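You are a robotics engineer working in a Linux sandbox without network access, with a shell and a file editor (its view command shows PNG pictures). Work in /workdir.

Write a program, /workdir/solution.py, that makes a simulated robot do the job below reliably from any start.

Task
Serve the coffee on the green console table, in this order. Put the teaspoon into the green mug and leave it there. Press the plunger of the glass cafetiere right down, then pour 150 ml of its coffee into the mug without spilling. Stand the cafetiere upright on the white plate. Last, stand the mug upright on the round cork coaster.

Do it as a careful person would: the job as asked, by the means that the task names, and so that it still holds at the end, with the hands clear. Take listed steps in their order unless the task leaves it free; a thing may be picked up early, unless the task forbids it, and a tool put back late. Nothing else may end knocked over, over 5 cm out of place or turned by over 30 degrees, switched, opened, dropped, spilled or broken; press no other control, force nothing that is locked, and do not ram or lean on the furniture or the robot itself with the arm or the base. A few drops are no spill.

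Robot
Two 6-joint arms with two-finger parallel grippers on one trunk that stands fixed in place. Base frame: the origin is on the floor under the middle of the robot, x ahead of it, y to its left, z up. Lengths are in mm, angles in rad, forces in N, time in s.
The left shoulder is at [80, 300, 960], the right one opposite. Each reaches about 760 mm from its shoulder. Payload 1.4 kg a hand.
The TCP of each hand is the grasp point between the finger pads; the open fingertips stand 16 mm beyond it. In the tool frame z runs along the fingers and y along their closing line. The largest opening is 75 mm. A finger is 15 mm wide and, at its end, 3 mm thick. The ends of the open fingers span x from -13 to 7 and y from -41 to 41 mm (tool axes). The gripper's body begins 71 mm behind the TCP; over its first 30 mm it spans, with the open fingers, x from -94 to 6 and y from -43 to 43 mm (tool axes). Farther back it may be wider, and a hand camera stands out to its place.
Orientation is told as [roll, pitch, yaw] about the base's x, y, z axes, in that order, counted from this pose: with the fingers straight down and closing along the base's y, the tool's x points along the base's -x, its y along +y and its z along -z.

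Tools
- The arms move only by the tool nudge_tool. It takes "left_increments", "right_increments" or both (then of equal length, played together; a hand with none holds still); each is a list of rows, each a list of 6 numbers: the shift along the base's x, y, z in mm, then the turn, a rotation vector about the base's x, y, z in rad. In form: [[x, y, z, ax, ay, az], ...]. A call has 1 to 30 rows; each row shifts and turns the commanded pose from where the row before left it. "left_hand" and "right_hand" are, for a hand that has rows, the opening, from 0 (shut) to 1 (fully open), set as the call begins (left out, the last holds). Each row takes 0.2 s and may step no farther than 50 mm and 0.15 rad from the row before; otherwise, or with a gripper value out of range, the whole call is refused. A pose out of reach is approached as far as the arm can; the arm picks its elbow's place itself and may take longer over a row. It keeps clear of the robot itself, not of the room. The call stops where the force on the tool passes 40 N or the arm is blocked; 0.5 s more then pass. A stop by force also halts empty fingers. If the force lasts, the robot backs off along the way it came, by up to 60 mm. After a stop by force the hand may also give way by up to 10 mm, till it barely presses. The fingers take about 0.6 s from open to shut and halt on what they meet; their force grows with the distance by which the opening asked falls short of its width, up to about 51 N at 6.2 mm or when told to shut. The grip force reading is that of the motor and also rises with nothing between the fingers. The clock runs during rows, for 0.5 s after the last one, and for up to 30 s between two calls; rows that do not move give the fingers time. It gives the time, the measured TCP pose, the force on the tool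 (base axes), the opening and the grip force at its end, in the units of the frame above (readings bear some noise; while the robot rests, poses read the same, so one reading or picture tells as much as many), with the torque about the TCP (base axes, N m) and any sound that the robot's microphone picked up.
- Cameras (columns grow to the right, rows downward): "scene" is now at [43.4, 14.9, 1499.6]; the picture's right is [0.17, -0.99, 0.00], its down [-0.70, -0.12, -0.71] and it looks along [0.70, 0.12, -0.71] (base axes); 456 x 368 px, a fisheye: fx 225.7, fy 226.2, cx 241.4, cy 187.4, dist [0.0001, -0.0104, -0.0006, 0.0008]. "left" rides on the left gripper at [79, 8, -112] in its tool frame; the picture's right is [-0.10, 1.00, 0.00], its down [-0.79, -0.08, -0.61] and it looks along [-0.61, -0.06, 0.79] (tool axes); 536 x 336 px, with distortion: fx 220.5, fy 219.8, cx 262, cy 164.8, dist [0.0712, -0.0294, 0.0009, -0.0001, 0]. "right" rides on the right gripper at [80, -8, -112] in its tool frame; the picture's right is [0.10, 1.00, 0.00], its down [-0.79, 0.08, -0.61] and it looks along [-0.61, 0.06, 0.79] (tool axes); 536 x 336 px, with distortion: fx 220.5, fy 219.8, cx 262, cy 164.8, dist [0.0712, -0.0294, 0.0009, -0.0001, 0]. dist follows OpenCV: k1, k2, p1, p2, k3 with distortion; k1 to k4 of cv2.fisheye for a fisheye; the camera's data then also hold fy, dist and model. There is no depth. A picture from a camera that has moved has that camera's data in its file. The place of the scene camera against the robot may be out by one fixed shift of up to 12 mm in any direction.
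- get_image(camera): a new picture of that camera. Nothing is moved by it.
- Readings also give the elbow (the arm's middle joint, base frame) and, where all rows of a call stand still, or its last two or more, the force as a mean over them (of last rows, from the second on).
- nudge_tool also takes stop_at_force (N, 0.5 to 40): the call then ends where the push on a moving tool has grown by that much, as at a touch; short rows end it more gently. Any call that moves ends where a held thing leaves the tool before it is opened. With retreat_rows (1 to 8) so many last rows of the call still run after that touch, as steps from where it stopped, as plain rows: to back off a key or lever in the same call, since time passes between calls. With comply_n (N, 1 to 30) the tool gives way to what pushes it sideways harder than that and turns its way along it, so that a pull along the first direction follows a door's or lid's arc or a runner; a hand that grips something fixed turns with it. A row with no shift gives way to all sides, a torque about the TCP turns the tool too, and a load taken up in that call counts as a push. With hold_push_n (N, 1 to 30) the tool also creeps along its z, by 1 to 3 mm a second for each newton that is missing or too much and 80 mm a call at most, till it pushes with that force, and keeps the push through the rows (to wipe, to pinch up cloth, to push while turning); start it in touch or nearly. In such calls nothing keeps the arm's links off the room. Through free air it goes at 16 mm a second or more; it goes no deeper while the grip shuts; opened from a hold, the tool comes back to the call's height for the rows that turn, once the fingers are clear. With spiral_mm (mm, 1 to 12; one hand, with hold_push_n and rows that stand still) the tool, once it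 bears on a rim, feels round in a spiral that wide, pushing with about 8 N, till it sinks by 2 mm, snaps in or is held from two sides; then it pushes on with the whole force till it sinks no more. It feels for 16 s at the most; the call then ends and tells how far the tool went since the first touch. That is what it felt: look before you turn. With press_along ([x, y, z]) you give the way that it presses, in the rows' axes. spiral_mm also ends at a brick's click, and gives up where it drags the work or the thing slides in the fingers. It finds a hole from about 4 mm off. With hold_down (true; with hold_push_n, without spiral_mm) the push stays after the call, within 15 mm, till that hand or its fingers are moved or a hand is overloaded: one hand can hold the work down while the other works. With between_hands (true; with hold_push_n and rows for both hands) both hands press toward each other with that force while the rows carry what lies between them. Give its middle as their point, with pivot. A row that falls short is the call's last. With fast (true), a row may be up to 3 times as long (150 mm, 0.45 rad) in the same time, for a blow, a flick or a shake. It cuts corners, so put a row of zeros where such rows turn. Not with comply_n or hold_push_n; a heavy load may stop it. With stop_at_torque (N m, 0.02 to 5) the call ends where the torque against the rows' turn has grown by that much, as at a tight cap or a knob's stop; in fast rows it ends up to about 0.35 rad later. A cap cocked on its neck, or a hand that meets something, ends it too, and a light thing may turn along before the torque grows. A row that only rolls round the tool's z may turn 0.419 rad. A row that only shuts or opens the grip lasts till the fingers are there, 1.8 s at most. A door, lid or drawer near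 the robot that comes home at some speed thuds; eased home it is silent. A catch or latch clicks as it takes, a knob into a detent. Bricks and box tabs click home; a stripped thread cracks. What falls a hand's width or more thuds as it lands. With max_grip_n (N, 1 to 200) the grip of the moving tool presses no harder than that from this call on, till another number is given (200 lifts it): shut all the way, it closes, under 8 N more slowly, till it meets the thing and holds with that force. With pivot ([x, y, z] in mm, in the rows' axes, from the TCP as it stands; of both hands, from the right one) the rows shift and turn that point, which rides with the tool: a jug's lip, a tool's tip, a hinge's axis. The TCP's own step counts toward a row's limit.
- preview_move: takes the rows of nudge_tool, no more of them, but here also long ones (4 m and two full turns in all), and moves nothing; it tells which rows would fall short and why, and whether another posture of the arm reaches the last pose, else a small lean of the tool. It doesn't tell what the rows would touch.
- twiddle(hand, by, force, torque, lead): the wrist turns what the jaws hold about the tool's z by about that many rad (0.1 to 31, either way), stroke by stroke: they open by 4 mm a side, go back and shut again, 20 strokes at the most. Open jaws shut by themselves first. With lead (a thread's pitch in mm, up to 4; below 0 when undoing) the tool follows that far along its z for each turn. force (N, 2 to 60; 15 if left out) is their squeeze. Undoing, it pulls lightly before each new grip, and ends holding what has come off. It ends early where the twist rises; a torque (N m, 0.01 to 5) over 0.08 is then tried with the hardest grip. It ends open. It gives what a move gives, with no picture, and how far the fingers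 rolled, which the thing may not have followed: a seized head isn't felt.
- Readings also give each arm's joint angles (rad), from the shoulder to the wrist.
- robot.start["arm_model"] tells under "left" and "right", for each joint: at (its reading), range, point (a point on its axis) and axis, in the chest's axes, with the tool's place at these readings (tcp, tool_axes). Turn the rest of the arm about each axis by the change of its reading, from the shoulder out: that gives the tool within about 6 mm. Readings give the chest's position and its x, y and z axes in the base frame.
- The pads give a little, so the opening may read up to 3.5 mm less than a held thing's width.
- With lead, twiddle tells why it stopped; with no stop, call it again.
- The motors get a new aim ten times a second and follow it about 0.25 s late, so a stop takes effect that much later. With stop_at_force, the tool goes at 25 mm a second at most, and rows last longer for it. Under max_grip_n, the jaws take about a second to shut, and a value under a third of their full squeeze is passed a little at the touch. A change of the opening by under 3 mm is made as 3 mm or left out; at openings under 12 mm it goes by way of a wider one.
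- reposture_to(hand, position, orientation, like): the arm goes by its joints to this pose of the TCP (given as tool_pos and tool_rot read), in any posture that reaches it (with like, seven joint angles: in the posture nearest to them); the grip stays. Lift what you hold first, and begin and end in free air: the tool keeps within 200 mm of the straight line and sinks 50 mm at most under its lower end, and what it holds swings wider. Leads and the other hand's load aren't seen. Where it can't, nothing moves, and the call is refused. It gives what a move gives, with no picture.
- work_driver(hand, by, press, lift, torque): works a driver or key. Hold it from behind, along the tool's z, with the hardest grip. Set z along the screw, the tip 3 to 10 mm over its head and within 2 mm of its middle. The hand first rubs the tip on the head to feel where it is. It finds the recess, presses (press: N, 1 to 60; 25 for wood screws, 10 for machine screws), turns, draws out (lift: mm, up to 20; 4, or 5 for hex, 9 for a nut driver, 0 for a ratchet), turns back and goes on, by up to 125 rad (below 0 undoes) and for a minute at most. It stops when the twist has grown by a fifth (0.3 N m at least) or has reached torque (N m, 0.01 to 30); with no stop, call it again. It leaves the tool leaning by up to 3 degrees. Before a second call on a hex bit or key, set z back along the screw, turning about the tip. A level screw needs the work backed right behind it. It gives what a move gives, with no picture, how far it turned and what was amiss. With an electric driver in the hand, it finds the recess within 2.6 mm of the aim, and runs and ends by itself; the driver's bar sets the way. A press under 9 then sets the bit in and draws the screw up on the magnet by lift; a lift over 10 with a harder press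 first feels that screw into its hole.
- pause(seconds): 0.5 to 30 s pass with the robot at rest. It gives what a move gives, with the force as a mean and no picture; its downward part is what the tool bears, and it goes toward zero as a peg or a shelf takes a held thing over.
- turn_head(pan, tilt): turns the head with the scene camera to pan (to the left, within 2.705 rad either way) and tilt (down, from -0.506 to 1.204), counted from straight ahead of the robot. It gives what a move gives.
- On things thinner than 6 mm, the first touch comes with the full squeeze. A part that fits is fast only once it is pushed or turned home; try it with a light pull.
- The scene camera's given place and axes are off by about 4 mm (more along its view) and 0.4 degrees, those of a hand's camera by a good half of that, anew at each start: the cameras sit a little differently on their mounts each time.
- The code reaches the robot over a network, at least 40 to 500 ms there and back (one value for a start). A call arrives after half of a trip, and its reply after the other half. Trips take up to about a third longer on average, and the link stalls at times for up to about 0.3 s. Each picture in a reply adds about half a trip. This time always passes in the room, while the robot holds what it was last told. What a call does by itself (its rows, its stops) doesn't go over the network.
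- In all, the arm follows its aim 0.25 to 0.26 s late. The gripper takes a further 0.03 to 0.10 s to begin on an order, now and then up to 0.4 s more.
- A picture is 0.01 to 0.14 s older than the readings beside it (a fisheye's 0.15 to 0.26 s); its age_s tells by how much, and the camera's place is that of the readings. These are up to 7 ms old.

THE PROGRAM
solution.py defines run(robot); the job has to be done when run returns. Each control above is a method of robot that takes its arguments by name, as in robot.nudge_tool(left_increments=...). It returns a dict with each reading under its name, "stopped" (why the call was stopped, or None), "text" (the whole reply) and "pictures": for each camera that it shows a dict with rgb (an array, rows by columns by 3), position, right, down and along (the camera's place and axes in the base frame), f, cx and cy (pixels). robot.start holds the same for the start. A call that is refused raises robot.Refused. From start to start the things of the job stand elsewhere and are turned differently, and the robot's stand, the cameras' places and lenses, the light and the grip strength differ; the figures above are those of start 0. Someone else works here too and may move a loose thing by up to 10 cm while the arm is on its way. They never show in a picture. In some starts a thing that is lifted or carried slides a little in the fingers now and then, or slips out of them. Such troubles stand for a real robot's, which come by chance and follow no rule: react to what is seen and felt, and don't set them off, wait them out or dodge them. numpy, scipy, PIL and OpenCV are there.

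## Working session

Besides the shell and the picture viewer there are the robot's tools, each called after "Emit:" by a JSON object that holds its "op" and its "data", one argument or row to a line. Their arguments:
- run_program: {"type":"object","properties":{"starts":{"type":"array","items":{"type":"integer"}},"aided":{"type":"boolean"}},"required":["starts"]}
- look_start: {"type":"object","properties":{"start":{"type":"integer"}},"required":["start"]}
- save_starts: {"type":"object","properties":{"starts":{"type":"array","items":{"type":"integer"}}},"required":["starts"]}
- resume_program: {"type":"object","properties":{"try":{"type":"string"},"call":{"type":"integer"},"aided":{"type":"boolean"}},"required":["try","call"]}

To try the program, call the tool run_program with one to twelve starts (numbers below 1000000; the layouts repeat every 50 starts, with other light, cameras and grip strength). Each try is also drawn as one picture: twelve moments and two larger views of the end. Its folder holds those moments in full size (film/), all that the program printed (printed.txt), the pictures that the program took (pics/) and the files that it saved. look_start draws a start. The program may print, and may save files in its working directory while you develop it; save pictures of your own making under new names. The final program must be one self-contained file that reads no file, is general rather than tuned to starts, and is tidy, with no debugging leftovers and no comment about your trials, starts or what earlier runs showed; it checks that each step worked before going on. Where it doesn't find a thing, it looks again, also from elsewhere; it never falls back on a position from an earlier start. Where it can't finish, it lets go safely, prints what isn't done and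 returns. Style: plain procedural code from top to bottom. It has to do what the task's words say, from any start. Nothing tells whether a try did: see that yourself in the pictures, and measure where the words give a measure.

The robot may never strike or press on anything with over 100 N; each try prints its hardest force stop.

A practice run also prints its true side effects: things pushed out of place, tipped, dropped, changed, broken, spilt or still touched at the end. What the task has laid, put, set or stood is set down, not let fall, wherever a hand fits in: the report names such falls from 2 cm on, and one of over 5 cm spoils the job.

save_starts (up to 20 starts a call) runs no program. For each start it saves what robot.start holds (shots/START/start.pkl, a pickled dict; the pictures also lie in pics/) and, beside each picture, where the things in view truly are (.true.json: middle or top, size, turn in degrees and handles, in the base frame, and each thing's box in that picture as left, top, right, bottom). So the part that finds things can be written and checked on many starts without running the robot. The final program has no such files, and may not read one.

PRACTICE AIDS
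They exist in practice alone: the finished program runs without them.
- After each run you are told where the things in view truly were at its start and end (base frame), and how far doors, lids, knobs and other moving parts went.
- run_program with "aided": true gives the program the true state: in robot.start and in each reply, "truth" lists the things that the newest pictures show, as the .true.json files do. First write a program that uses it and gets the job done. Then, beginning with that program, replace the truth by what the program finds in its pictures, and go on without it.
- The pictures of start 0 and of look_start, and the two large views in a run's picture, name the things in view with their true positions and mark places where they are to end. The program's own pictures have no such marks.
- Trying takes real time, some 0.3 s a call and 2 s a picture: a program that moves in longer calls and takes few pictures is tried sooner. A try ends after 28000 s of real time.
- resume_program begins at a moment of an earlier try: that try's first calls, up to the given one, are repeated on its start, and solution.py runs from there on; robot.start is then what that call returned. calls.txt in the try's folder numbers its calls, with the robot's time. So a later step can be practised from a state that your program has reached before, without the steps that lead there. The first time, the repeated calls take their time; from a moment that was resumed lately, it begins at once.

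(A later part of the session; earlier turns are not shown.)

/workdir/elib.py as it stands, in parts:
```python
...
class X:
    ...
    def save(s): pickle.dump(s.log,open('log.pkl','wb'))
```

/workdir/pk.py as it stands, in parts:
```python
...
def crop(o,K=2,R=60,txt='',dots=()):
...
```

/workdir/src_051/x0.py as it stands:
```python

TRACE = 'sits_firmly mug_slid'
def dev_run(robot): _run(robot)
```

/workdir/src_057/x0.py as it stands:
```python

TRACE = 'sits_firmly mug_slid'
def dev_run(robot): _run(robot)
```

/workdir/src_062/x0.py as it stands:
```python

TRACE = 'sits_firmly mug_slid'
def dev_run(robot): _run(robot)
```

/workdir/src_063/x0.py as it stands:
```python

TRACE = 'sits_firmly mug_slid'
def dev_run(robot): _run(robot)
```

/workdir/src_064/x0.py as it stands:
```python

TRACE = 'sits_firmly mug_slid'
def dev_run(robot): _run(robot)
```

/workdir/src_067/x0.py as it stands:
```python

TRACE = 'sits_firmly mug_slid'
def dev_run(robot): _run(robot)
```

Emit:
{"op": "run_program", "data": {
  "starts": [227,228,229,231,232,234,235,236,237,238,239,240]
}}

```text
start 227: the program ran to its end; ended at 383 s after 227 calls; force stops 0; side effects: none; picture: runs/068_start227/film.png
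truly, at the start (base frame, mm): teaspoon middle [380.0, 216.0, 919.0], turned -109.0 degrees; green mug middle [522.0, 137.0, 962.0], turned -48.0 degrees; cafetiere plunger middle [470.0, 0.0, 1115.0], slid to 0.2 (shut 0.0, open 118.0); cafetiere middle [470.0, -28.0, 996.0], turned -90.0 degrees; side plate middle [442.0, -253.0, 922.0], turned -92.0 degrees; coaster middle [521.0, 341.0, 915.0], turned -173.0 degrees; left console drawer middle [497.0, 226.0, 808.0], slid to 0.0 (shut 0.0, open 270.0); right console drawer middle [497.0, -407.0, 808.0], slid to 0.0 (shut 0.0, open 270.0); cafetiere lid middle [470.0, 0.0, 1094.0], turned -90.0 degrees; blender dial middle [591.0, -518.0, 986.0], turned to 0.0 degrees (shut 0.0, open 90.0)
truly, at the end (base frame, mm): teaspoon middle [523.0, 352.0, 984.0], turned -99.0 degrees; green mug middle [540.0, 346.0, 968.0], turned 20.0 degrees; cafetiere plunger middle [441.0, -250.0, 1004.0], slid to 118.0 (shut 0.0, open 118.0); cafetiere middle [464.0, -267.0, 1002.0], turned -37.0 degrees; side plate middle [442.0, -253.0, 922.0], turned -92.0 degrees; coaster middle [521.0, 341.0, 915.0], turned -173.0 degrees; cafetiere lid middle [441.0, -250.0, 1100.0], turned -37.0 degrees; blender dial middle [591.0, -518.0, 986.0], turned to 0.0 degrees (shut 0.0, open 90.0); right console drawer middle [497.0, -407.0, 808.0], slid to 0.0 (shut 0.0, open 270.0); grey cookbook middle [680.0, -390.0, 1054.0], turned -180.0 degrees; black cookbook middle [682.0, -350.0, 1058.0], turned -180.0 degrees; left console drawer middle [497.0, 226.0, 808.0], slid to 0.0 (shut 0.0, open 270.0); blender jug middle [660.0, -524.0, 1195.0], turned -168.0 degrees; red cookbook middle [684.0, -310.0, 1051.0], turned -180.0 degrees; blender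 rotor middle [688.0, -518.0, 1099.0], turned to -0.0 degrees (shut 0.0, open 360.0); white cookbook middle [687.0, -276.0, 1041.0], turned -180.0 degrees
truly, parts that move: cafetiere plunger slides from 0 (shut) to 118 (open) mm: 0.2 at the start, 0.2 to 118 on the way, 118 at the end; left console drawer slides from 0 (shut) to 270 (open) mm: 0 at the start, 0 to 0 on the way, 0 at the end; right console drawer slides from 0 (shut) to 270 (open) mm: 0 at the start, 0 to 0 on the way, 0 at the end; blender dial turns from 0 (shut) to 90 (open) degrees: 0 at the start, 0 to 0 on the way, 0 at the end; blender rotor turns from 0 (shut) to 360 (open) degrees: -0 at the start, -0 to -0 on the way, -0 at the end; middle console drawer slides from 0 (shut) to 270 (open) mm: 0 at the start, 0 to 0 on the way, 0 at the end
Done, with about 147 ml of coffee in the mug.

start 228: the program ran to its end; ended at 395 s after 217 calls; force stops 0; side effects: none; picture: runs/068_start228/film.png
truly, at the start (base frame, mm): teaspoon middle [418.0, 149.0, 919.0], turned 81.0 degrees; green mug middle [537.0, 46.0, 962.0], turned 46.0 degrees; cafetiere plunger middle [553.0, -112.0, 1115.0], slid to 0.2 (shut 0.0, open 118.0); cafetiere middle [579.0, -121.0, 996.0], turned -18.0 degrees; side plate middle [496.0, -393.0, 922.0], turned -169.0 degrees; coaster middle [576.0, 256.0, 915.0], turned -44.0 degrees; middle console drawer middle [547.0, -190.0, 808.0], slid to 0.0 (shut 0.0, open 270.0); left console drawer middle [547.0, 126.0, 808.0], slid to 0.0 (shut 0.0, open 270.0); right console drawer middle [547.0, -507.0, 808.0], slid to 0.0 (shut 0.0, open 270.0); cafetiere lid middle [553.0, -112.0, 1094.0], turned -18.0 degrees; colander middle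 [590.0, 145.0, 604.0], turned -145.0 degrees; mixing bowl middle [590.0, 145.0, 578.0], turned -180.0 degrees
truly, at the end (base frame, mm): teaspoon middle [594.0, 252.0, 986.0], turned -167.0 degrees; green mug middle [589.0, 267.0, 968.0], turned 46.0 degrees; cafetiere plunger middle [502.0, -389.0, 1004.0], slid to 118.0 (shut 0.0, open 118.0); cafetiere middle [521.0, -409.0, 1002.0], turned -46.0 degrees; side plate middle [496.0, -393.0, 922.0], turned -169.0 degrees; coaster middle [576.0, 256.0, 915.0], turned -44.0 degrees; cafetiere lid middle [502.0, -389.0, 1100.0], turned -47.0 degrees; right console drawer middle [547.0, -507.0, 808.0], slid to 0.0 (shut 0.0, open 270.0); blender dial middle [641.0, -618.0, 986.0], turned to 0.0 degrees (shut 0.0, open 90.0); black cookbook middle [732.0, -450.0, 1058.0], turned -180.0 degrees; red cookbook middle [734.0, -410.0, 1051.0], turned -180.0 degrees; grey cookbook middle [730.0, -490.0, 1054.0], turned -180.0 degrees; middle console drawer middle [547.0, -190.0, 808.0], slid to 0.0 (shut 0.0, open 270.0); white cookbook middle [737.0, -376.0, 1041.0], turned -180.0 degrees; cream cookbook middle [738.0, -349.0, 1039.0], turned -180.0 degrees
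truly, parts that move: cafetiere plunger slides from 0 (shut) to 118 (open) mm: 0.2 at the start, 0.2 to 118 on the way, 118 at the end; middle console drawer slides from 0 (shut) to 270 (open) mm: 0 at the start, 0 to 0 on the way, 0 at the end; left console drawer slides from 0 (shut) to 270 (open) mm: 0 at the start, 0 to 0 on the way, 0 at the end; right console drawer slides from 0 (shut) to 270 (open) mm: 0 at the start, 0 to 0 on the way, 0 at the end; blender dial turns from 0 (shut) to 90 (open) degrees: 0 at the start, 0 to 0 on the way, 0 at the end; blender rotor turns from 0 (shut) to 360 (open) degrees: -0 at the start, -0 to -0 on the way, -0 at the end
Done, with about 147 ml of coffee in the mug.

start 229: the program ran to its end; ended at 369 s after 234 calls; force stops 0; side effects: none; picture: runs/068_start229/film.png
truly, at the start (base frame, mm): teaspoon middle [480.0, 130.0, 919.0], turned -90.0 degrees; green mug middle [584.0, 138.0, 962.0], turned -139.0 degrees; cafetiere plunger middle [570.0, 0.0, 1115.0], slid to 0.2 (shut 0.0, open 118.0); cafetiere middle [570.0, -28.0, 996.0], turned -90.0 degrees; side plate middle [530.0, -221.0, 922.0], turned 3.0 degrees; coaster middle [625.0, 387.0, 915.0], turned -121.0 degrees; left console drawer middle [597.0, 226.0, 808.0], slid to 0.0 (shut 0.0, open 270.0); right console drawer middle [597.0, -407.0, 808.0], slid to 0.0 (shut 0.0, open 270.0); fork middle [648.0, 227.0, 798.0], turned -180.0 degrees; middle console drawer middle [597.0, -90.0, 808.0], slid to 0.0 (shut 0.0, open 270.0); colander middle [640.0, 245.0, 604.0], turned -145.0 degrees
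truly, at the end (base frame, mm): teaspoon middle [630.0, 375.0, 982.0], turned 152.0 degrees; green mug middle [606.0, 384.0, 968.0], turned 180.0 degrees; cafetiere plunger middle [526.0, -225.0, 1004.0], slid to 118.0 (shut 0.0, open 118.0); cafetiere middle [547.0, -243.0, 1002.0], turned -41.0 degrees; side plate middle [530.0, -221.0, 922.0], turned 2.0 degrees; coaster middle [625.0, 387.0, 915.0], turned -121.0 degrees; cafetiere lid middle [526.0, -225.0, 1100.0], turned -41.0 degrees; right console drawer middle [597.0, -407.0, 808.0], slid to 0.0 (shut 0.0, open 270.0); blender dial middle [691.0, -518.0, 986.0], turned to 0.0 degrees (shut 0.0, open 90.0)
truly, parts that move: cafetiere plunger slides from 0 (shut) to 118 (open) mm: 0.2 at the start, 0.2 to 118 on the way, 118 at the end; left console drawer slides from 0 (shut) to 270 (open) mm: 0 at the start, 0 to 0 on the way, 0 at the end; right console drawer slides from 0 (shut) to 270 (open) mm: 0 at the start, 0 to 0 on the way, 0 at the end; middle console drawer slides from 0 (shut) to 270 (open) mm: 0 at the start, 0 to 0 on the way, 0 at the end; blender dial turns from 0 (shut) to 90 (open) degrees: 0 at the start, 0 to 0 on the way, 0 at the end; blender rotor turns from 0 (shut) to 360 (open) degrees: -0 at the start, -0 to -0 on the way, -0 at the end
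Done, with about 152 ml of coffee in the mug.

start 231: the program ran to its end; ended at 494 s after 265 calls; force stops 0; side effects: none; picture: runs/068_start231/film.png
truly, at the start (base frame, mm): teaspoon middle [493.0, 129.0, 919.0], turned -91.0 degrees; green mug middle [609.0, 107.0, 962.0], turned -168.0 degrees; cafetiere plunger middle [532.0, -75.0, 1115.0], slid to 0.2 (shut 0.0, open 118.0); cafetiere middle [504.0, -78.0, 996.0], turned -173.0 degrees; side plate middle [546.0, -275.0, 922.0], turned 7.0 degrees; coaster middle [628.0, 390.0, 915.0], turned -4.0 degrees; left console drawer middle [597.0, 176.0, 808.0], slid to 0.0 (shut 0.0, open 270.0); right console drawer middle [597.0, -457.0, 808.0], slid to 0.0 (shut 0.0, open 270.0); middle console drawer middle [597.0, -140.0, 808.0], slid to 0.0 (shut 0.0, open 270.0); cafetiere lid middle [532.0, -75.0, 1094.0], turned -173.0 degrees
truly, at the end (base frame, mm): teaspoon middle [645.0, 395.0, 988.0], turned -155.0 degrees; green mug middle [606.0, 380.0, 968.0], turned -154.0 degrees; cafetiere plunger middle [545.0, -275.0, 1004.0], slid to 118.0 (shut 0.0, open 118.0); cafetiere middle [566.0, -293.0, 1002.0], turned -41.0 degrees; side plate middle [546.0, -275.0, 922.0], turned 7.0 degrees; coaster middle [628.0, 390.0, 915.0], turned -4.0 degrees; cafetiere lid middle [545.0, -275.0, 1100.0], turned -40.0 degrees; right console drawer middle [597.0, -457.0, 808.0], slid to 0.0 (shut 0.0, open 270.0); blender dial middle [691.0, -568.0, 986.0], turned to 0.0 degrees (shut 0.0, open 90.0)
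truly, parts that move: cafetiere plunger slides from 0 (shut) to 118 (open) mm: 0.2 at the start, 0.2 to 118 on the way, 118 at the end; left console drawer slides from 0 (shut) to 270 (open) mm: 0 at the start, 0 to 0 on the way, 0 at the end; right console drawer slides from 0 (shut) to 270 (open) mm: 0 at the start, 0 to 0 on the way, 0 at the end; middle console drawer slides from 0 (shut) to 270 (open) mm: 0 at the start, 0 to 0 on the way, 0 at the end; blender dial turns from 0 (shut) to 90 (open) degrees: 0 at the start, 0 to 0 on the way, 0 at the end; blender rotor turns from 0 (shut) to 360 (open) degrees: -0 at the start, -0 to -0 on the way, -0 at the end
Done, with about 149 ml of coffee in the mug.

start 232: the program ran to its end; ended at 480 s after 262 calls; force stops 0; side effects: none; picture: runs/068_start232/film.png
truly, at the start (base frame, mm): teaspoon middle [459.0, 6.0, 919.0], turned -95.0 degrees; green mug middle [625.0, 56.0, 962.0], turned -64.0 degrees; cafetiere plunger middle [587.0, -137.0, 1115.0], slid to 0.2 (shut 0.0, open 118.0); cafetiere middle [588.0, -109.0, 996.0], turned 89.0 degrees; side plate middle [551.0, -359.0, 922.0], turned -177.0 degrees; coaster middle [622.0, 245.0, 915.0], turned -39.0 degrees; middle console drawer middle [597.0, -190.0, 808.0], slid to 0.0 (shut 0.0, open 270.0); left console drawer middle [597.0, 126.0, 808.0], slid to 0.0 (shut 0.0, open 270.0); right console drawer middle [597.0, -507.0, 808.0], slid to 0.0 (shut 0.0, open 270.0); cafetiere lid middle [587.0, -137.0, 1094.0], turned 89.0 degrees
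truly, at the end (base frame, mm): teaspoon middle [608.0, 251.0, 979.0], turned -12.0 degrees; green mug middle [637.0, 253.0, 968.0], turned 15.0 degrees; cafetiere plunger middle [549.0, -365.0, 1004.0], slid to 118.0 (shut 0.0, open 118.0); cafetiere middle [568.0, -385.0, 1002.0], turned -47.0 degrees; side plate middle [551.0, -359.0, 922.0], turned -176.0 degrees; coaster middle [622.0, 245.0, 915.0], turned -39.0 degrees; cafetiere lid middle [549.0, -365.0, 1100.0], turned -46.0 degrees; right console drawer middle [597.0, -507.0, 808.0], slid to 0.0 (shut 0.0, open 270.0)
truly, parts that move: cafetiere plunger slides from 0 (shut) to 118 (open) mm: 0.2 at the start, 0.2 to 118 on the way, 118 at the end; middle console drawer slides from 0 (shut) to 270 (open) mm: 0 at the start, 0 to 0 on the way, 0 at the end; left console drawer slides from 0 (shut) to 270 (open) mm: 0 at the start, 0 to 0 on the way, 0 at the end; right console drawer slides from 0 (shut) to 270 (open) mm: 0 at the start, 0 to 0 on the way, 0 at the end; blender dial turns from 0 (shut) to 90 (open) degrees: 0 at the start, 0 to 0 on the way, 0 at the end; blender rotor turns from 0 (shut) to 360 (open) degrees: -0 at the start, -0 to -0 on the way, -0 at the end
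Done, with about 145 ml of coffee in the mug.

start 234: the program ran to its end; ended at 428 s after 199 calls; force stops 0; side effects: teaspoon on the floor; picture: runs/068_start234/film.png
truly, at the start (base frame, mm): teaspoon middle [465.0, 106.0, 919.0], turned -97.0 degrees; green mug middle [573.0, 152.0, 962.0], turned -171.0 degrees; cafetiere plunger middle [605.0, -11.0, 1115.0], slid to 0.2 (shut 0.0, open 118.0); cafetiere middle [632.0, -3.0, 996.0], turned 17.0 degrees; side plate middle [542.0, -269.0, 922.0], turned 175.0 degrees; coaster middle [559.0, 365.0, 915.0], turned 78.0 degrees; left console drawer middle [597.0, 226.0, 808.0], slid to 0.0 (shut 0.0, open 270.0); right console drawer middle [597.0, -407.0, 808.0], slid to 0.0 (shut 0.0, open 270.0); fork middle [648.0, 227.0, 798.0], turned -180.0 degrees; middle console drawer middle [597.0, -90.0, 808.0], slid to 0.0 (shut 0.0, open 270.0); colander middle [640.0, 245.0, 604.0], turned -145.0 degrees
truly, at the end (base frame, mm): green mug middle [573.0, 152.0, 962.0], turned -171.0 degrees; cafetiere plunger middle [605.0, -11.0, 1115.0], slid to 0.2 (shut 0.0, open 118.0); cafetiere middle [632.0, -3.0, 996.0], turned 17.0 degrees; side plate middle [542.0, -269.0, 922.0], turned 175.0 degrees; coaster middle [559.0, 365.0, 915.0], turned 78.0 degrees; right console drawer middle [597.0, -407.0, 808.0], slid to 0.0 (shut 0.0, open 270.0); blender dial middle [691.0, -518.0, 986.0], turned to 0.0 degrees (shut 0.0, open 90.0); left console drawer middle [597.0, 226.0, 808.0], slid to 0.0 (shut 0.0, open 270.0)
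truly, parts that move: cafetiere plunger slides from 0 (shut) to 118 (open) mm: 0.2 at the start, 0.2 to 0.2 on the way, 0.2 at the end; left console drawer slides from 0 (shut) to 270 (open) mm: 0 at the start, 0 to 0 on the way, 0 at the end; right console drawer slides from 0 (shut) to 270 (open) mm: 0 at the start, 0 to 0 on the way, 0 at the end; middle console drawer slides from 0 (shut) to 270 (open) mm: 0 at the start, 0 to 0 on the way, 0 at the end; blender dial turns from 0 (shut) to 90 (open) degrees: 0 at the start, 0 to 0 on the way, 0 at the end
Not done: the teaspoon is not in the mug; the plunger is not pressed down; the 150 ml are not poured; the cafetiere is not on the plate; the mug is not on the coaster.

start 235: the program ran to its end; ended at 429 s after 271 calls; force stops 0; side effects: none; picture: runs/068_start235/film.png
truly, at the start (base frame, mm): teaspoon middle [450.0, 109.0, 919.0], turned 68.0 degrees; green mug middle [602.0, 139.0, 962.0], turned -78.0 degrees; cafetiere plunger middle [489.0, -64.0, 1115.0], slid to 0.2 (shut 0.0, open 118.0); cafetiere middle [517.0, -67.0, 996.0], turned -7.0 degrees; side plate middle [482.0, -289.0, 922.0], turned 11.0 degrees; coaster middle [439.0, 289.0, 915.0], turned 165.0 degrees; coaster middle [528.0, -457.0, 790.0], turned -180.0 degrees; right console drawer middle [547.0, -457.0, 808.0], slid to 0.0 (shut 0.0, open 270.0); left console drawer middle [547.0, 176.0, 808.0], slid to 0.0 (shut 0.0, open 270.0); middle console drawer middle [547.0, -140.0, 808.0], slid to 0.0 (shut 0.0, open 270.0); blender dial middle [641.0, -568.0, 986.0], turned to 0.0 degrees (shut 0.0, open 90.0); colander middle [590.0, 195.0, 604.0], turned -145.0 degrees; cafetiere lid middle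 [489.0, -64.0, 1094.0], turned -7.0 degrees; mixing bowl middle [590.0, 195.0, 578.0], turned -180.0 degrees
truly, at the end (base frame, mm): teaspoon middle [437.0, 294.0, 981.0], turned -52.0 degrees; green mug middle [460.0, 281.0, 968.0], turned -22.0 degrees; cafetiere plunger middle [479.0, -291.0, 1004.0], slid to 118.0 (shut 0.0, open 118.0); cafetiere middle [500.0, -309.0, 1002.0], turned -40.0 degrees; side plate middle [482.0, -289.0, 922.0], turned 11.0 degrees; coaster middle [439.0, 289.0, 915.0], turned 165.0 degrees; cafetiere lid middle [479.0, -291.0, 1100.0], turned -41.0 degrees; right console drawer middle [547.0, -457.0, 808.0], slid to 0.0 (shut 0.0, open 270.0); blender dial middle [641.0, -568.0, 986.0], turned to 0.0 degrees (shut 0.0, open 90.0); left console drawer middle [547.0, 176.0, 808.0], slid to 0.0 (shut 0.0, open 270.0); grey cookbook middle [730.0, -440.0, 1054.0], turned -180.0 degrees; black cookbook middle [732.0, -400.0, 1058.0], turned -180.0 degrees; red cookbook middle [734.0, -360.0, 1051.0], turned -180.0 degrees
truly, parts that move: cafetiere plunger slides from 0 (shut) to 118 (open) mm: 0.2 at the start, 0.2 to 118 on the way, 118 at the end; right console drawer slides from 0 (shut) to 270 (open) mm: 0 at the start, 0 to 0 on the way, 0 at the end; left console drawer slides from 0 (shut) to 270 (open) mm: 0 at the start, 0 to 0 on the way, 0 at the end; middle console drawer slides from 0 (shut) to 270 (open) mm: 0 at the start, 0 to 0 on the way, 0 at the end; blender dial turns from 0 (shut) to 90 (open) degrees: 0 at the start, 0 to 0 on the way, 0 at the end; blender rotor turns from 0 (shut) to 360 (open) degrees: -0 at the start, -0 to -0 on the way, -0 at the end
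Done, with about 152 ml of coffee in the mug.

start 236: the program ran to its end; ended at 398 s after 270 calls; force stops 0; side effects: none; picture: runs/068_start236/film.png
truly, at the start (base frame, mm): teaspoon middle [409.0, 81.0, 919.0], turned 84.0 degrees; green mug middle [539.0, 129.0, 962.0], turned -97.0 degrees; cafetiere plunger middle [546.0, -68.0, 1115.0], slid to 0.2 (shut 0.0, open 118.0); cafetiere middle [538.0, -42.0, 996.0], turned 107.0 degrees; side plate middle [492.0, -326.0, 922.0], turned 15.0 degrees; coaster middle [559.0, 371.0, 915.0], turned -130.0 degrees; left console drawer middle [547.0, 176.0, 808.0], slid to 0.0 (shut 0.0, open 270.0); right console drawer middle [547.0, -457.0, 808.0], slid to 0.0 (shut 0.0, open 270.0); middle console drawer middle [547.0, -140.0, 808.0], slid to 0.0 (shut 0.0, open 270.0); cafetiere lid middle [546.0, -68.0, 1094.0], turned 107.0 degrees; colander middle [590.0, 195.0, 604.0], turned -145.0 degrees; mixing bowl middle [590.0, 195.0, 578.0], turned -180.0 degrees; blender dial middle [641.0, -568.0, 986.0], turned to 0.0 degrees (shut 0.0, open 90.0)
truly, at the end (base frame, mm): teaspoon middle [544.0, 384.0, 987.0], turned -37.0 degrees; green mug middle [578.0, 378.0, 968.0], turned 17.0 degrees; cafetiere plunger middle [490.0, -326.0, 1004.0], slid to 118.0 (shut 0.0, open 118.0); cafetiere middle [508.0, -347.0, 1002.0], turned -49.0 degrees; side plate middle [492.0, -326.0, 922.0], turned 15.0 degrees; coaster middle [559.0, 371.0, 915.0], turned -130.0 degrees; cafetiere lid middle [490.0, -326.0, 1100.0], turned -48.0 degrees; right console drawer middle [547.0, -457.0, 808.0], slid to 0.0 (shut 0.0, open 270.0); blender dial middle [641.0, -568.0, 986.0], turned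 to 0.0 degrees (shut 0.0, open 90.0); grey cookbook middle [730.0, -440.0, 1054.0], turned -180.0 degrees; black cookbook middle [732.0, -400.0, 1058.0], turned -180.0 degrees; left console drawer middle [547.0, 176.0, 808.0], slid to 0.0 (shut 0.0, open 270.0); red cookbook middle [734.0, -360.0, 1051.0], turned -180.0 degrees; white cookbook middle [737.0, -326.0, 1041.0], turned -180.0 degrees
truly, parts that move: cafetiere plunger slides from 0 (shut) to 118 (open) mm: 0.2 at the start, 0.2 to 118 on the way, 118 at the end; left console drawer slides from 0 (shut) to 270 (open) mm: 0 at the start, 0 to 0 on the way, 0 at the end; right console drawer slides from 0 (shut) to 270 (open) mm: 0 at the start, 0 to 0 on the way, 0 at the end; middle console drawer slides from 0 (shut) to 270 (open) mm: 0 at the start, 0 to 0 on the way, 0 at the end; blender dial turns from 0 (shut) to 90 (open) degrees: 0 at the start, 0 to 0 on the way, 0 at the end; blender rotor turns from 0 (shut) to 360 (open) degrees: -0 at the start, -0 to -0 on the way, -0 at the end
Done, with about 144 ml of coffee in the mug.

start 237: the program ran to its end; ended at 337 s after 226 calls; force stops 0; side effects: none; picture: runs/068_start237/film.png
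truly, at the start (base frame, mm): teaspoon middle [435.0, 230.0, 919.0], turned 68.0 degrees; green mug middle [562.0, 143.0, 962.0], turned 125.0 degrees; cafetiere plunger middle [520.0, 0.0, 1115.0], slid to 0.2 (shut 0.0, open 118.0); cafetiere middle [520.0, -28.0, 996.0], turned -90.0 degrees; side plate middle [482.0, -262.0, 922.0], turned -99.0 degrees; coaster middle [596.0, 361.0, 915.0], turned 156.0 degrees; left console drawer middle [547.0, 226.0, 808.0], slid to 0.0 (shut 0.0, open 270.0); fork middle [598.0, 227.0, 798.0], turned -180.0 degrees; middle console drawer middle [547.0, -90.0, 808.0], slid to 0.0 (shut 0.0, open 270.0); right console drawer middle [547.0, -407.0, 808.0], slid to 0.0 (shut 0.0, open 270.0); cafetiere lid middle [520.0, 0.0, 1094.0], turned -90.0 degrees; colander middle [590.0, 245.0, 604.0], turned -145.0 degrees; mixing bowl middle [590.0, 245.0, 578.0], turned -180.0 degrees; blender dial middle [641.0, -518.0, 986.0], turned to 0.0 degrees (shut 0.0, open 90.0)
truly, at the end (base frame, mm): teaspoon middle [606.0, 354.0, 984.0], turned -173.0 degrees; green mug middle [582.0, 377.0, 968.0], turned 119.0 degrees; cafetiere plunger middle [483.0, -260.0, 1004.0], slid to 118.0 (shut 0.0, open 118.0); cafetiere middle [504.0, -277.0, 1002.0], turned -38.0 degrees; side plate middle [482.0, -262.0, 922.0], turned -99.0 degrees; coaster middle [596.0, 361.0, 915.0], turned 156.0 degrees; cafetiere lid middle [483.0, -260.0, 1100.0], turned -38.0 degrees; blender dial middle [641.0, -518.0, 986.0], turned to 0.0 degrees (shut 0.0, open 90.0); right console drawer middle [547.0, -407.0, 808.0], slid to 0.0 (shut 0.0, open 270.0); left console drawer middle [547.0, 226.0, 808.0], slid to 0.0 (shut 0.0, open 270.0); grey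 cookbook middle [730.0, -390.0, 1054.0], turned -180.0 degrees; black cookbook middle [732.0, -350.0, 1058.0], turned -180.0 degrees; red cookbook middle [734.0, -310.0, 1051.0], turned -180.0 degrees; blender jug middle [710.0, -524.0, 1195.0], turned -168.0 degrees; blender rotor middle [738.0, -518.0, 1099.0], turned to -0.0 degrees (shut 0.0, open 360.0); white cookbook middle [737.0, -276.0, 1041.0], turned -180.0 degrees
truly, parts that move: cafetiere plunger slides from 0 (shut) to 118 (open) mm: 0.2 at the start, 0.2 to 118 on the way, 118 at the end; left console drawer slides from 0 (shut) to 270 (open) mm: 0 at the start, 0 to 0 on the way, 0 at the end; middle console drawer slides from 0 (shut) to 270 (open) mm: 0 at the start, 0 to 0 on the way, 0 at the end; right console drawer slides from 0 (shut) to 270 (open) mm: 0 at the start, 0 to 0 on the way, 0 at the end; blender dial turns from 0 (shut) to 90 (open) degrees: 0 at the start, 0 to 0 on the way, 0 at the end; blender rotor turns from 0 (shut) to 360 (open) degrees: -0 at the start, -0 to -0 on the way, -0 at the end
Done, with about 148 ml of coffee in the mug.

start 238: the program ran to its end; ended at 348 s after 254 calls; force stops 0; side effects: none; picture: runs/068_start238/film.png
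truly, at the start (base frame, mm): teaspoon middle [465.0, 92.0, 919.0], turned -85.0 degrees; green mug middle [580.0, 110.0, 962.0], turned -74.0 degrees; cafetiere plunger middle [605.0, -30.0, 1115.0], slid to 0.2 (shut 0.0, open 118.0); cafetiere middle [633.0, -32.0, 996.0], turned -4.0 degrees; side plate middle [534.0, -335.0, 922.0], turned -108.0 degrees; coaster middle [631.0, 319.0, 915.0], turned -171.0 degrees; left console drawer middle [597.0, 176.0, 808.0], slid to 0.0 (shut 0.0, open 270.0); middle console drawer middle [597.0, -140.0, 808.0], slid to 0.0 (shut 0.0, open 270.0); right console drawer middle [597.0, -457.0, 808.0], slid to 0.0 (shut 0.0, open 270.0)
truly, at the end (base frame, mm): teaspoon middle [627.0, 325.0, 982.0], turned -83.0 degrees; green mug middle [644.0, 313.0, 968.0], turned -12.0 degrees; cafetiere plunger middle [534.0, -339.0, 1004.0], slid to 118.0 (shut 0.0, open 118.0); cafetiere middle [554.0, -358.0, 1002.0], turned -43.0 degrees; side plate middle [534.0, -335.0, 922.0], turned -108.0 degrees; coaster middle [631.0, 319.0, 915.0], turned -171.0 degrees; cafetiere lid middle [534.0, -339.0, 1100.0], turned -44.0 degrees; right console drawer middle [597.0, -457.0, 808.0], slid to 0.0 (shut 0.0, open 270.0); blender dial middle [691.0, -568.0, 986.0], turned to 0.0 degrees (shut 0.0, open 90.0)
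truly, parts that move: cafetiere plunger slides from 0 (shut) to 118 (open) mm: 0.2 at the start, 0.2 to 118 on the way, 118 at the end; left console drawer slides from 0 (shut) to 270 (open) mm: 0 at the start, 0 to 0 on the way, 0 at the end; middle console drawer slides from 0 (shut) to 270 (open) mm: 0 at the start, 0 to 0 on the way, 0 at the end; right console drawer slides from 0 (shut) to 270 (open) mm: 0 at the start, 0 to 0 on the way, 0 at the end; blender dial turns from 0 (shut) to 90 (open) degrees: 0 at the start, 0 to 0 on the way, 0 at the end; blender rotor turns from 0 (shut) to 360 (open) degrees: -0 at the start, -0 to -0 on the way, -0 at the end
Done, with about 151 ml of coffee in the mug.

start 239: the program ran to its end; ended at 464 s after 256 calls; force stops 0; side effects: none; picture: runs/068_start239/film.png
truly, at the start (base frame, mm): teaspoon middle [423.0, 153.0, 919.0], turned 86.0 degrees; green mug middle [612.0, 109.0, 962.0], turned 2.0 degrees; cafetiere plunger middle [534.0, -47.0, 1115.0], slid to 0.2 (shut 0.0, open 118.0); cafetiere middle [558.0, -34.0, 996.0], turned 28.0 degrees; side plate middle [480.0, -312.0, 922.0], turned 162.0 degrees; coaster middle [554.0, 355.0, 915.0], turned 6.0 degrees; right console drawer middle [547.0, -457.0, 808.0], slid to 0.0 (shut 0.0, open 270.0); left console drawer middle [547.0, 176.0, 808.0], slid to 0.0 (shut 0.0, open 270.0); middle console drawer middle [547.0, -140.0, 808.0], slid to 0.0 (shut 0.0, open 270.0); blender dial middle [641.0, -568.0, 986.0], turned to 0.0 degrees (shut 0.0, open 90.0); colander middle [590.0, 195.0, 604.0], turned -145.0 degrees; mixing bowl middle [590.0, 195.0, 578.0], turned -180.0 degrees
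truly, at the end (base frame, mm): teaspoon middle [561.0, 352.0, 982.0], turned -161.0 degrees; green mug middle [572.0, 356.0, 968.0], turned 10.0 degrees; cafetiere plunger middle [479.0, -314.0, 1004.0], slid to 118.0 (shut 0.0, open 118.0); cafetiere middle [498.0, -334.0, 1002.0], turned -47.0 degrees; side plate middle [480.0, -312.0, 922.0], turned 162.0 degrees; coaster middle [554.0, 355.0, 915.0], turned 6.0 degrees; cafetiere lid middle [479.0, -314.0, 1100.0], turned -48.0 degrees; right console drawer middle [547.0, -457.0, 808.0], slid to 0.0 (shut 0.0, open 270.0); blender dial middle [641.0, -568.0, 986.0], turned to 0.0 degrees (shut 0.0, open 90.0); grey cookbook middle [730.0, -440.0, 1054.0], turned -180.0 degrees; black cookbook middle [732.0, -400.0, 1058.0], turned -180.0 degrees; red cookbook middle [734.0, -360.0, 1051.0], turned -180.0 degrees; white cookbook middle [737.0, -326.0, 1041.0], turned -180.0 degrees; left console drawer middle [547.0, 176.0, 808.0], slid to 0.0 (shut 0.0, open 270.0); cream cookbook middle [738.0, -299.0, 1039.0], turned -180.0 degrees
truly, parts that move: cafetiere plunger slides from 0 (shut) to 118 (open) mm: 0.2 at the start, 0.2 to 118 on the way, 118 at the end; right console drawer slides from 0 (shut) to 270 (open) mm: 0 at the start, 0 to 0 on the way, 0 at the end; left console drawer slides from 0 (shut) to 270 (open) mm: 0 at the start, 0 to 0 on the way, 0 at the end; middle console drawer slides from 0 (shut) to 270 (open) mm: 0 at the start, 0 to 0 on the way, 0 at the end; blender dial turns from 0 (shut) to 90 (open) degrees: 0 at the start, 0 to 0 on the way, 0 at the end; blender rotor turns from 0 (shut) to 360 (open) degrees: -0 at the start, -0 to -0 on the way, -0 at the end
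Done, with about 142 ml of coffee in the mug.

start 240: the program ran to its end; ended at 407 s after 280 calls; force stops 0; side effects: none; picture: runs/068_start240/film.png
truly, at the start (base frame, mm): teaspoon middle [456.0, 200.0, 919.0], turned -96.0 degrees; green mug middle [570.0, 220.0, 962.0], turned 0.0 degrees; cafetiere plunger middle [620.0, 98.0, 1115.0], slid to 0.2 (shut 0.0, open 118.0); cafetiere middle [598.0, 81.0, 996.0], turned -141.0 degrees; side plate middle [510.0, -150.0, 922.0], turned -180.0 degrees; coaster middle [627.0, 350.0, 915.0], turned -16.0 degrees; coaster middle [528.0, -357.0, 790.0], turned -180.0 degrees; left console drawer middle [547.0, 276.0, 808.0], slid to 0.0 (shut 0.0, open 270.0); right console drawer middle [547.0, -357.0, 808.0], slid to 0.0 (shut 0.0, open 270.0); fork middle [598.0, 277.0, 798.0], turned -180.0 degrees; middle console drawer middle [547.0, -40.0, 808.0], slid to 0.0 (shut 0.0, open 270.0); blender dial middle [641.0, -468.0, 986.0], turned to 0.0 degrees (shut 0.0, open 90.0); colander middle [590.0, 295.0, 604.0], turned -145.0 degrees; mixing bowl middle [590.0, 295.0, 578.0], turned -180.0 degrees; cafetiere lid middle [620.0, 98.0, 1094.0], turned -141.0 degrees; black saucepan middle [632.0, -327.0, 564.0], turned -20.0 degrees
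truly, at the end (base frame, mm): teaspoon middle [642.0, 349.0, 986.0], turned -170.0 degrees; green mug middle [644.0, 349.0, 968.0], turned 6.0 degrees; cafetiere plunger middle [512.0, -161.0, 1004.0], slid to 118.0 (shut 0.0, open 118.0); cafetiere middle [535.0, -175.0, 1002.0], turned -32.0 degrees; side plate middle [510.0, -150.0, 922.0], turned -179.0 degrees; coaster middle [627.0, 350.0, 915.0], turned -16.0 degrees; cafetiere lid middle [512.0, -161.0, 1100.0], turned -31.0 degrees; blender dial middle [641.0, -468.0, 986.0], turned to 0.0 degrees (shut 0.0, open 90.0); right console drawer middle [547.0, -357.0, 808.0], slid to 0.0 (shut 0.0, open 270.0); left console drawer middle [547.0, 276.0, 808.0], slid to 0.0 (shut 0.0, open 270.0); grey cookbook middle [730.0, -340.0, 1054.0], turned -180.0 degrees; blender jug middle [710.0, -474.0, 1195.0], turned -168.0 degrees; blender rotor middle [738.0, -468.0, 1099.0], turned to -0.0 degrees (shut 0.0, open 360.0); black cookbook middle [732.0, -300.0, 1058.0], turned -180.0 degrees; blender middle [738.0, -468.0, 1000.0], turned -90.0 degrees; red cookbook middle [734.0, -260.0, 1051.0], turned -180.0 degrees
truly, parts that move: cafetiere plunger slides from 0 (shut) to 118 (open) mm: 0.2 at the start, 0.2 to 118 on the way, 118 at the end; left console drawer slides from 0 (shut) to 270 (open) mm: 0 at the start, 0 to 0 on the way, 0 at the end; right console drawer slides from 0 (shut) to 270 (open) mm: 0 at the start, 0 to 0 on the way, 0 at the end; middle console drawer slides from 0 (shut) to 270 (open) mm: 0 at the start, 0 to 0 on the way, 0 at the end; blender dial turns from 0 (shut) to 90 (open) degrees: 0 at the start, 0 to 0 on the way, 0 at the end; blender rotor turns from 0 (shut) to 360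 (open) degrees: -0 at the start, -0 to -0 on the way, -0 at the end
Done, with about 152 ml of coffee in the mug.
```

View /workdir/runs/068_start234/film.png

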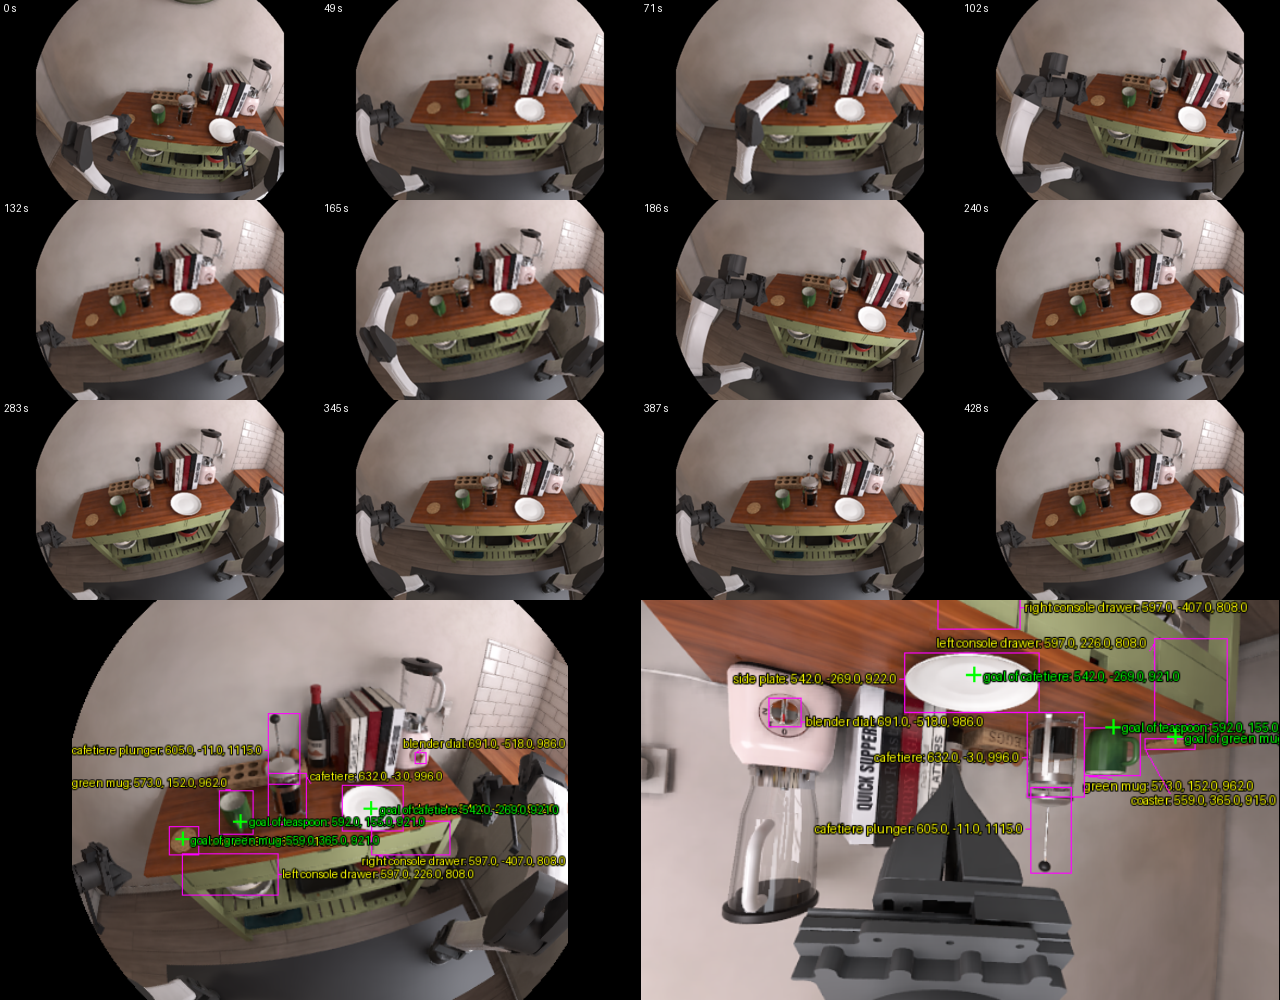

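```bash
cd /workdir; head -40 runs/068_start234/calls.txt | cut -c1-260; ls runs/068_start234/pics | head -40 | tr '\n' ' '; ls runs/068_start234/film
```

```text
1 1.7 s nudge_tool
2 3.4 s nudge_tool
3 3.7 s get_image
4 4.0 s get_image
5 8.0 s nudge_tool
6 11.7 s nudge_tool
7 13.1 s turn_head
8 13.3 s get_image
9 13.7 s get_image
10 14.1 s get_image
11 42.0 s nudge_tool
12 42.2 s get_image
13 42.6 s get_image
14 49.2 s nudge_tool
15 49.5 s get_image
16 49.9 s get_image
17 50.2 s get_image
18 63.8 s nudge_tool
19 65.4 s nudge_tool
20 65.7 s get_image
21 66.0 s get_image
22 66.4 s get_image
23 69.0 s nudge_tool
24 70.9 s nudge_tool
25 72.5 s nudge_tool
26 74.0 s nudge_tool
27 77.7 s nudge_tool
28 79.5 s nudge_tool
29 80.4 s nudge_tool
30 82.0 s nudge_tool
31 83.5 s nudge_tool
32 89.5 s nudge_tool
33 89.7 s get_image
34 90.0 s get_image
35 90.4 s get_image
36 96.3 s nudge_tool
37 99.8 s nudge_tool
38 101.3 s turn_head
39 101.5 s get_image
40 101.9 s get_image
000_left.json 000_left.png 000_right.json 000_right.png 000_scene.json 000_scene.png 003_left.json 003_left.png 004_right.json 004_right.png 010_scene.json 010_scene.png 011_left.json 011_left.png 012_right.json 012_right.png 015_scene.json 015_scene.png 016_right.json 016_right.png 019_scene.json 019_scene.png 020_left.json 020_left.png 021_right.json 021_right.png 025_scene.json 025_scene.png 026_right.json 026_right.png 027_left.json 027_left.png 042_scene.json 042_scene.png 043_left.json 043_left.png 044_right.json 044_right.png 049_scene.json 049_scene.png 00_0s.png
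01_49s.png
02_71s.png
03_102s.png
04_132s.png
05_165s.png
06_186s.png
07_240s.png
08_283s.png
09_345s.png
10_387s.png
11_428s.png
```

```bash
cd /workdir; cp solution.py final_068.py; ./build.sh src/x0.py; python - <<'E'
from PIL import Image
d='runs/068_start234/pics/'
fs=['010_scene','015_scene','019_scene','027_left','025_scene','042_scene']
ims=[Image.open(d+f+'.png').convert('RGB') for f in fs]
ims=[im.crop((110,130,320,260)).resize((536,336),Image.BICUBIC) if 'scene' in f else im for f,im in zip(fs,ims)]
o=Image.new('RGB',(536*3,336*2))
for i,im in enumerate(ims): o.paste(im,(i%3*536,i//3*336))
o.save('v/a.png')
E
```

```text
2100 solution.py
```

View /workdir/v/a.png

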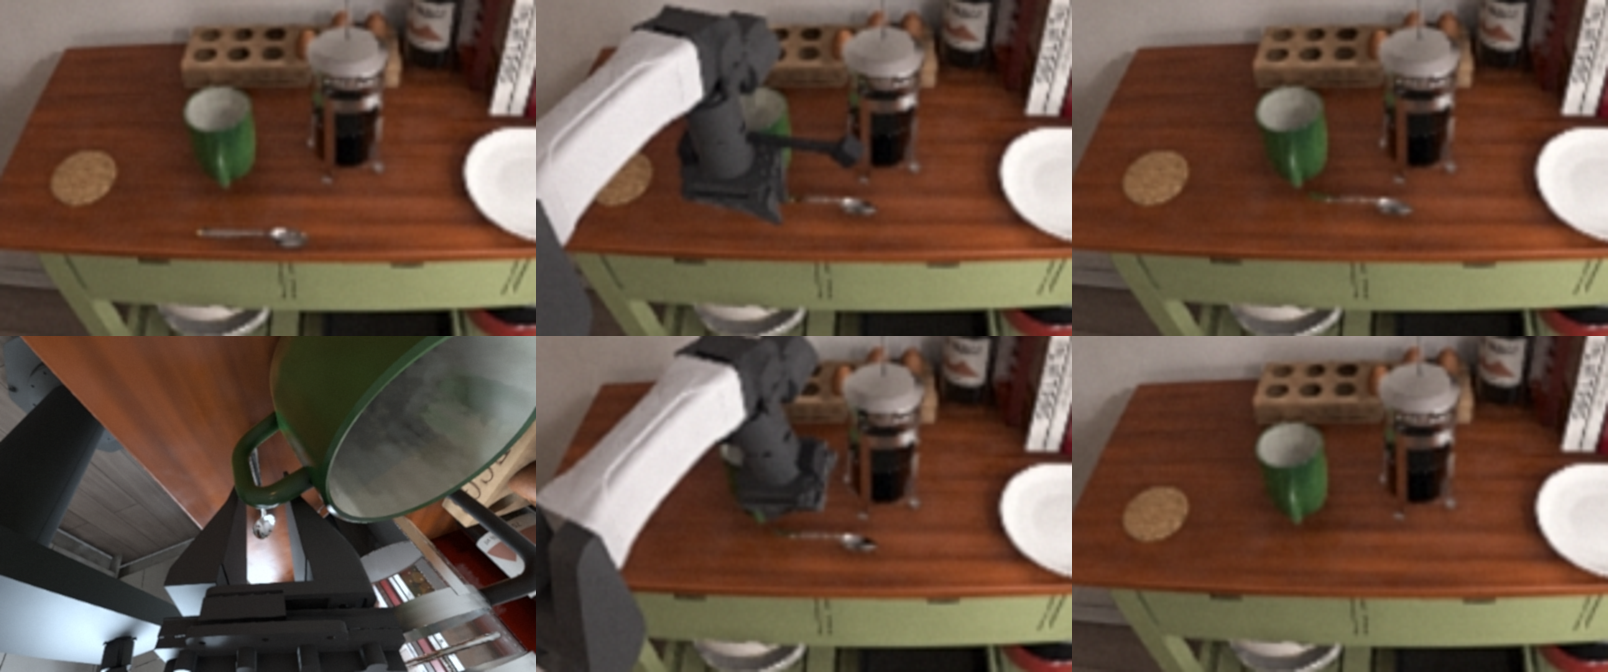

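Emit:
{"op": "run_program", "data": {
  "starts": [234]
}}

```text
start 234: the program ran to its end; ended at 420 s after 255 calls; force stops 0; side effects: none; picture: runs/069_start234/film.png
truly, at the start (base frame, mm): teaspoon middle [465.0, 106.0, 919.0], turned -97.0 degrees; green mug middle [573.0, 152.0, 962.0], turned -171.0 degrees; cafetiere plunger middle [605.0, -11.0, 1115.0], slid to 0.2 (shut 0.0, open 118.0); cafetiere middle [632.0, -3.0, 996.0], turned 17.0 degrees; side plate middle [542.0, -269.0, 922.0], turned 175.0 degrees; coaster middle [559.0, 365.0, 915.0], turned 78.0 degrees; left console drawer middle [597.0, 226.0, 808.0], slid to 0.0 (shut 0.0, open 270.0); right console drawer middle [597.0, -407.0, 808.0], slid to 0.0 (shut 0.0, open 270.0); fork middle [648.0, 227.0, 798.0], turned -180.0 degrees; middle console drawer middle [597.0, -90.0, 808.0], slid to 0.0 (shut 0.0, open 270.0); colander middle [640.0, 245.0, 604.0], turned -145.0 degrees
truly, at the end (base frame, mm): teaspoon middle [575.0, 368.0, 985.0], turned -160.0 degrees; green mug middle [539.0, 363.0, 968.0], turned -166.0 degrees; cafetiere plunger middle [541.0, -271.0, 1004.0], slid to 117.8 (shut 0.0, open 118.0); cafetiere middle [563.0, -288.0, 1002.0], turned -38.0 degrees; side plate middle [542.0, -269.0, 922.0], turned 175.0 degrees; coaster middle [559.0, 365.0, 915.0], turned 78.0 degrees; cafetiere lid middle [541.0, -271.0, 1100.0], turned -39.0 degrees; right console drawer middle [597.0, -407.0, 808.0], slid to 0.0 (shut 0.0, open 270.0); blender dial middle [691.0, -518.0, 986.0], turned to 0.0 degrees (shut 0.0, open 90.0); left console drawer middle [597.0, 226.0, 808.0], slid to 0.0 (shut 0.0, open 270.0)
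truly, parts that move: cafetiere plunger slides from 0 (shut) to 118 (open) mm: 0.2 at the start, 0.2 to 118 on the way, 117.8 at the end; left console drawer slides from 0 (shut) to 270 (open) mm: 0 at the start, 0 to 0 on the way, 0 at the end; right console drawer slides from 0 (shut) to 270 (open) mm: 0 at the start, 0 to 0 on the way, 0 at the end; middle console drawer slides from 0 (shut) to 270 (open) mm: 0 at the start, 0 to 0 on the way, 0 at the end; blender dial turns from 0 (shut) to 90 (open) degrees: 0 at the start, 0 to 0 on the way, 0 at the end; blender rotor turns from 0 (shut) to 360 (open) degrees: -0 at the start, -0 to -0 on the way, -0 at the end
Done, with about 148 ml of coffee in the mug.
```

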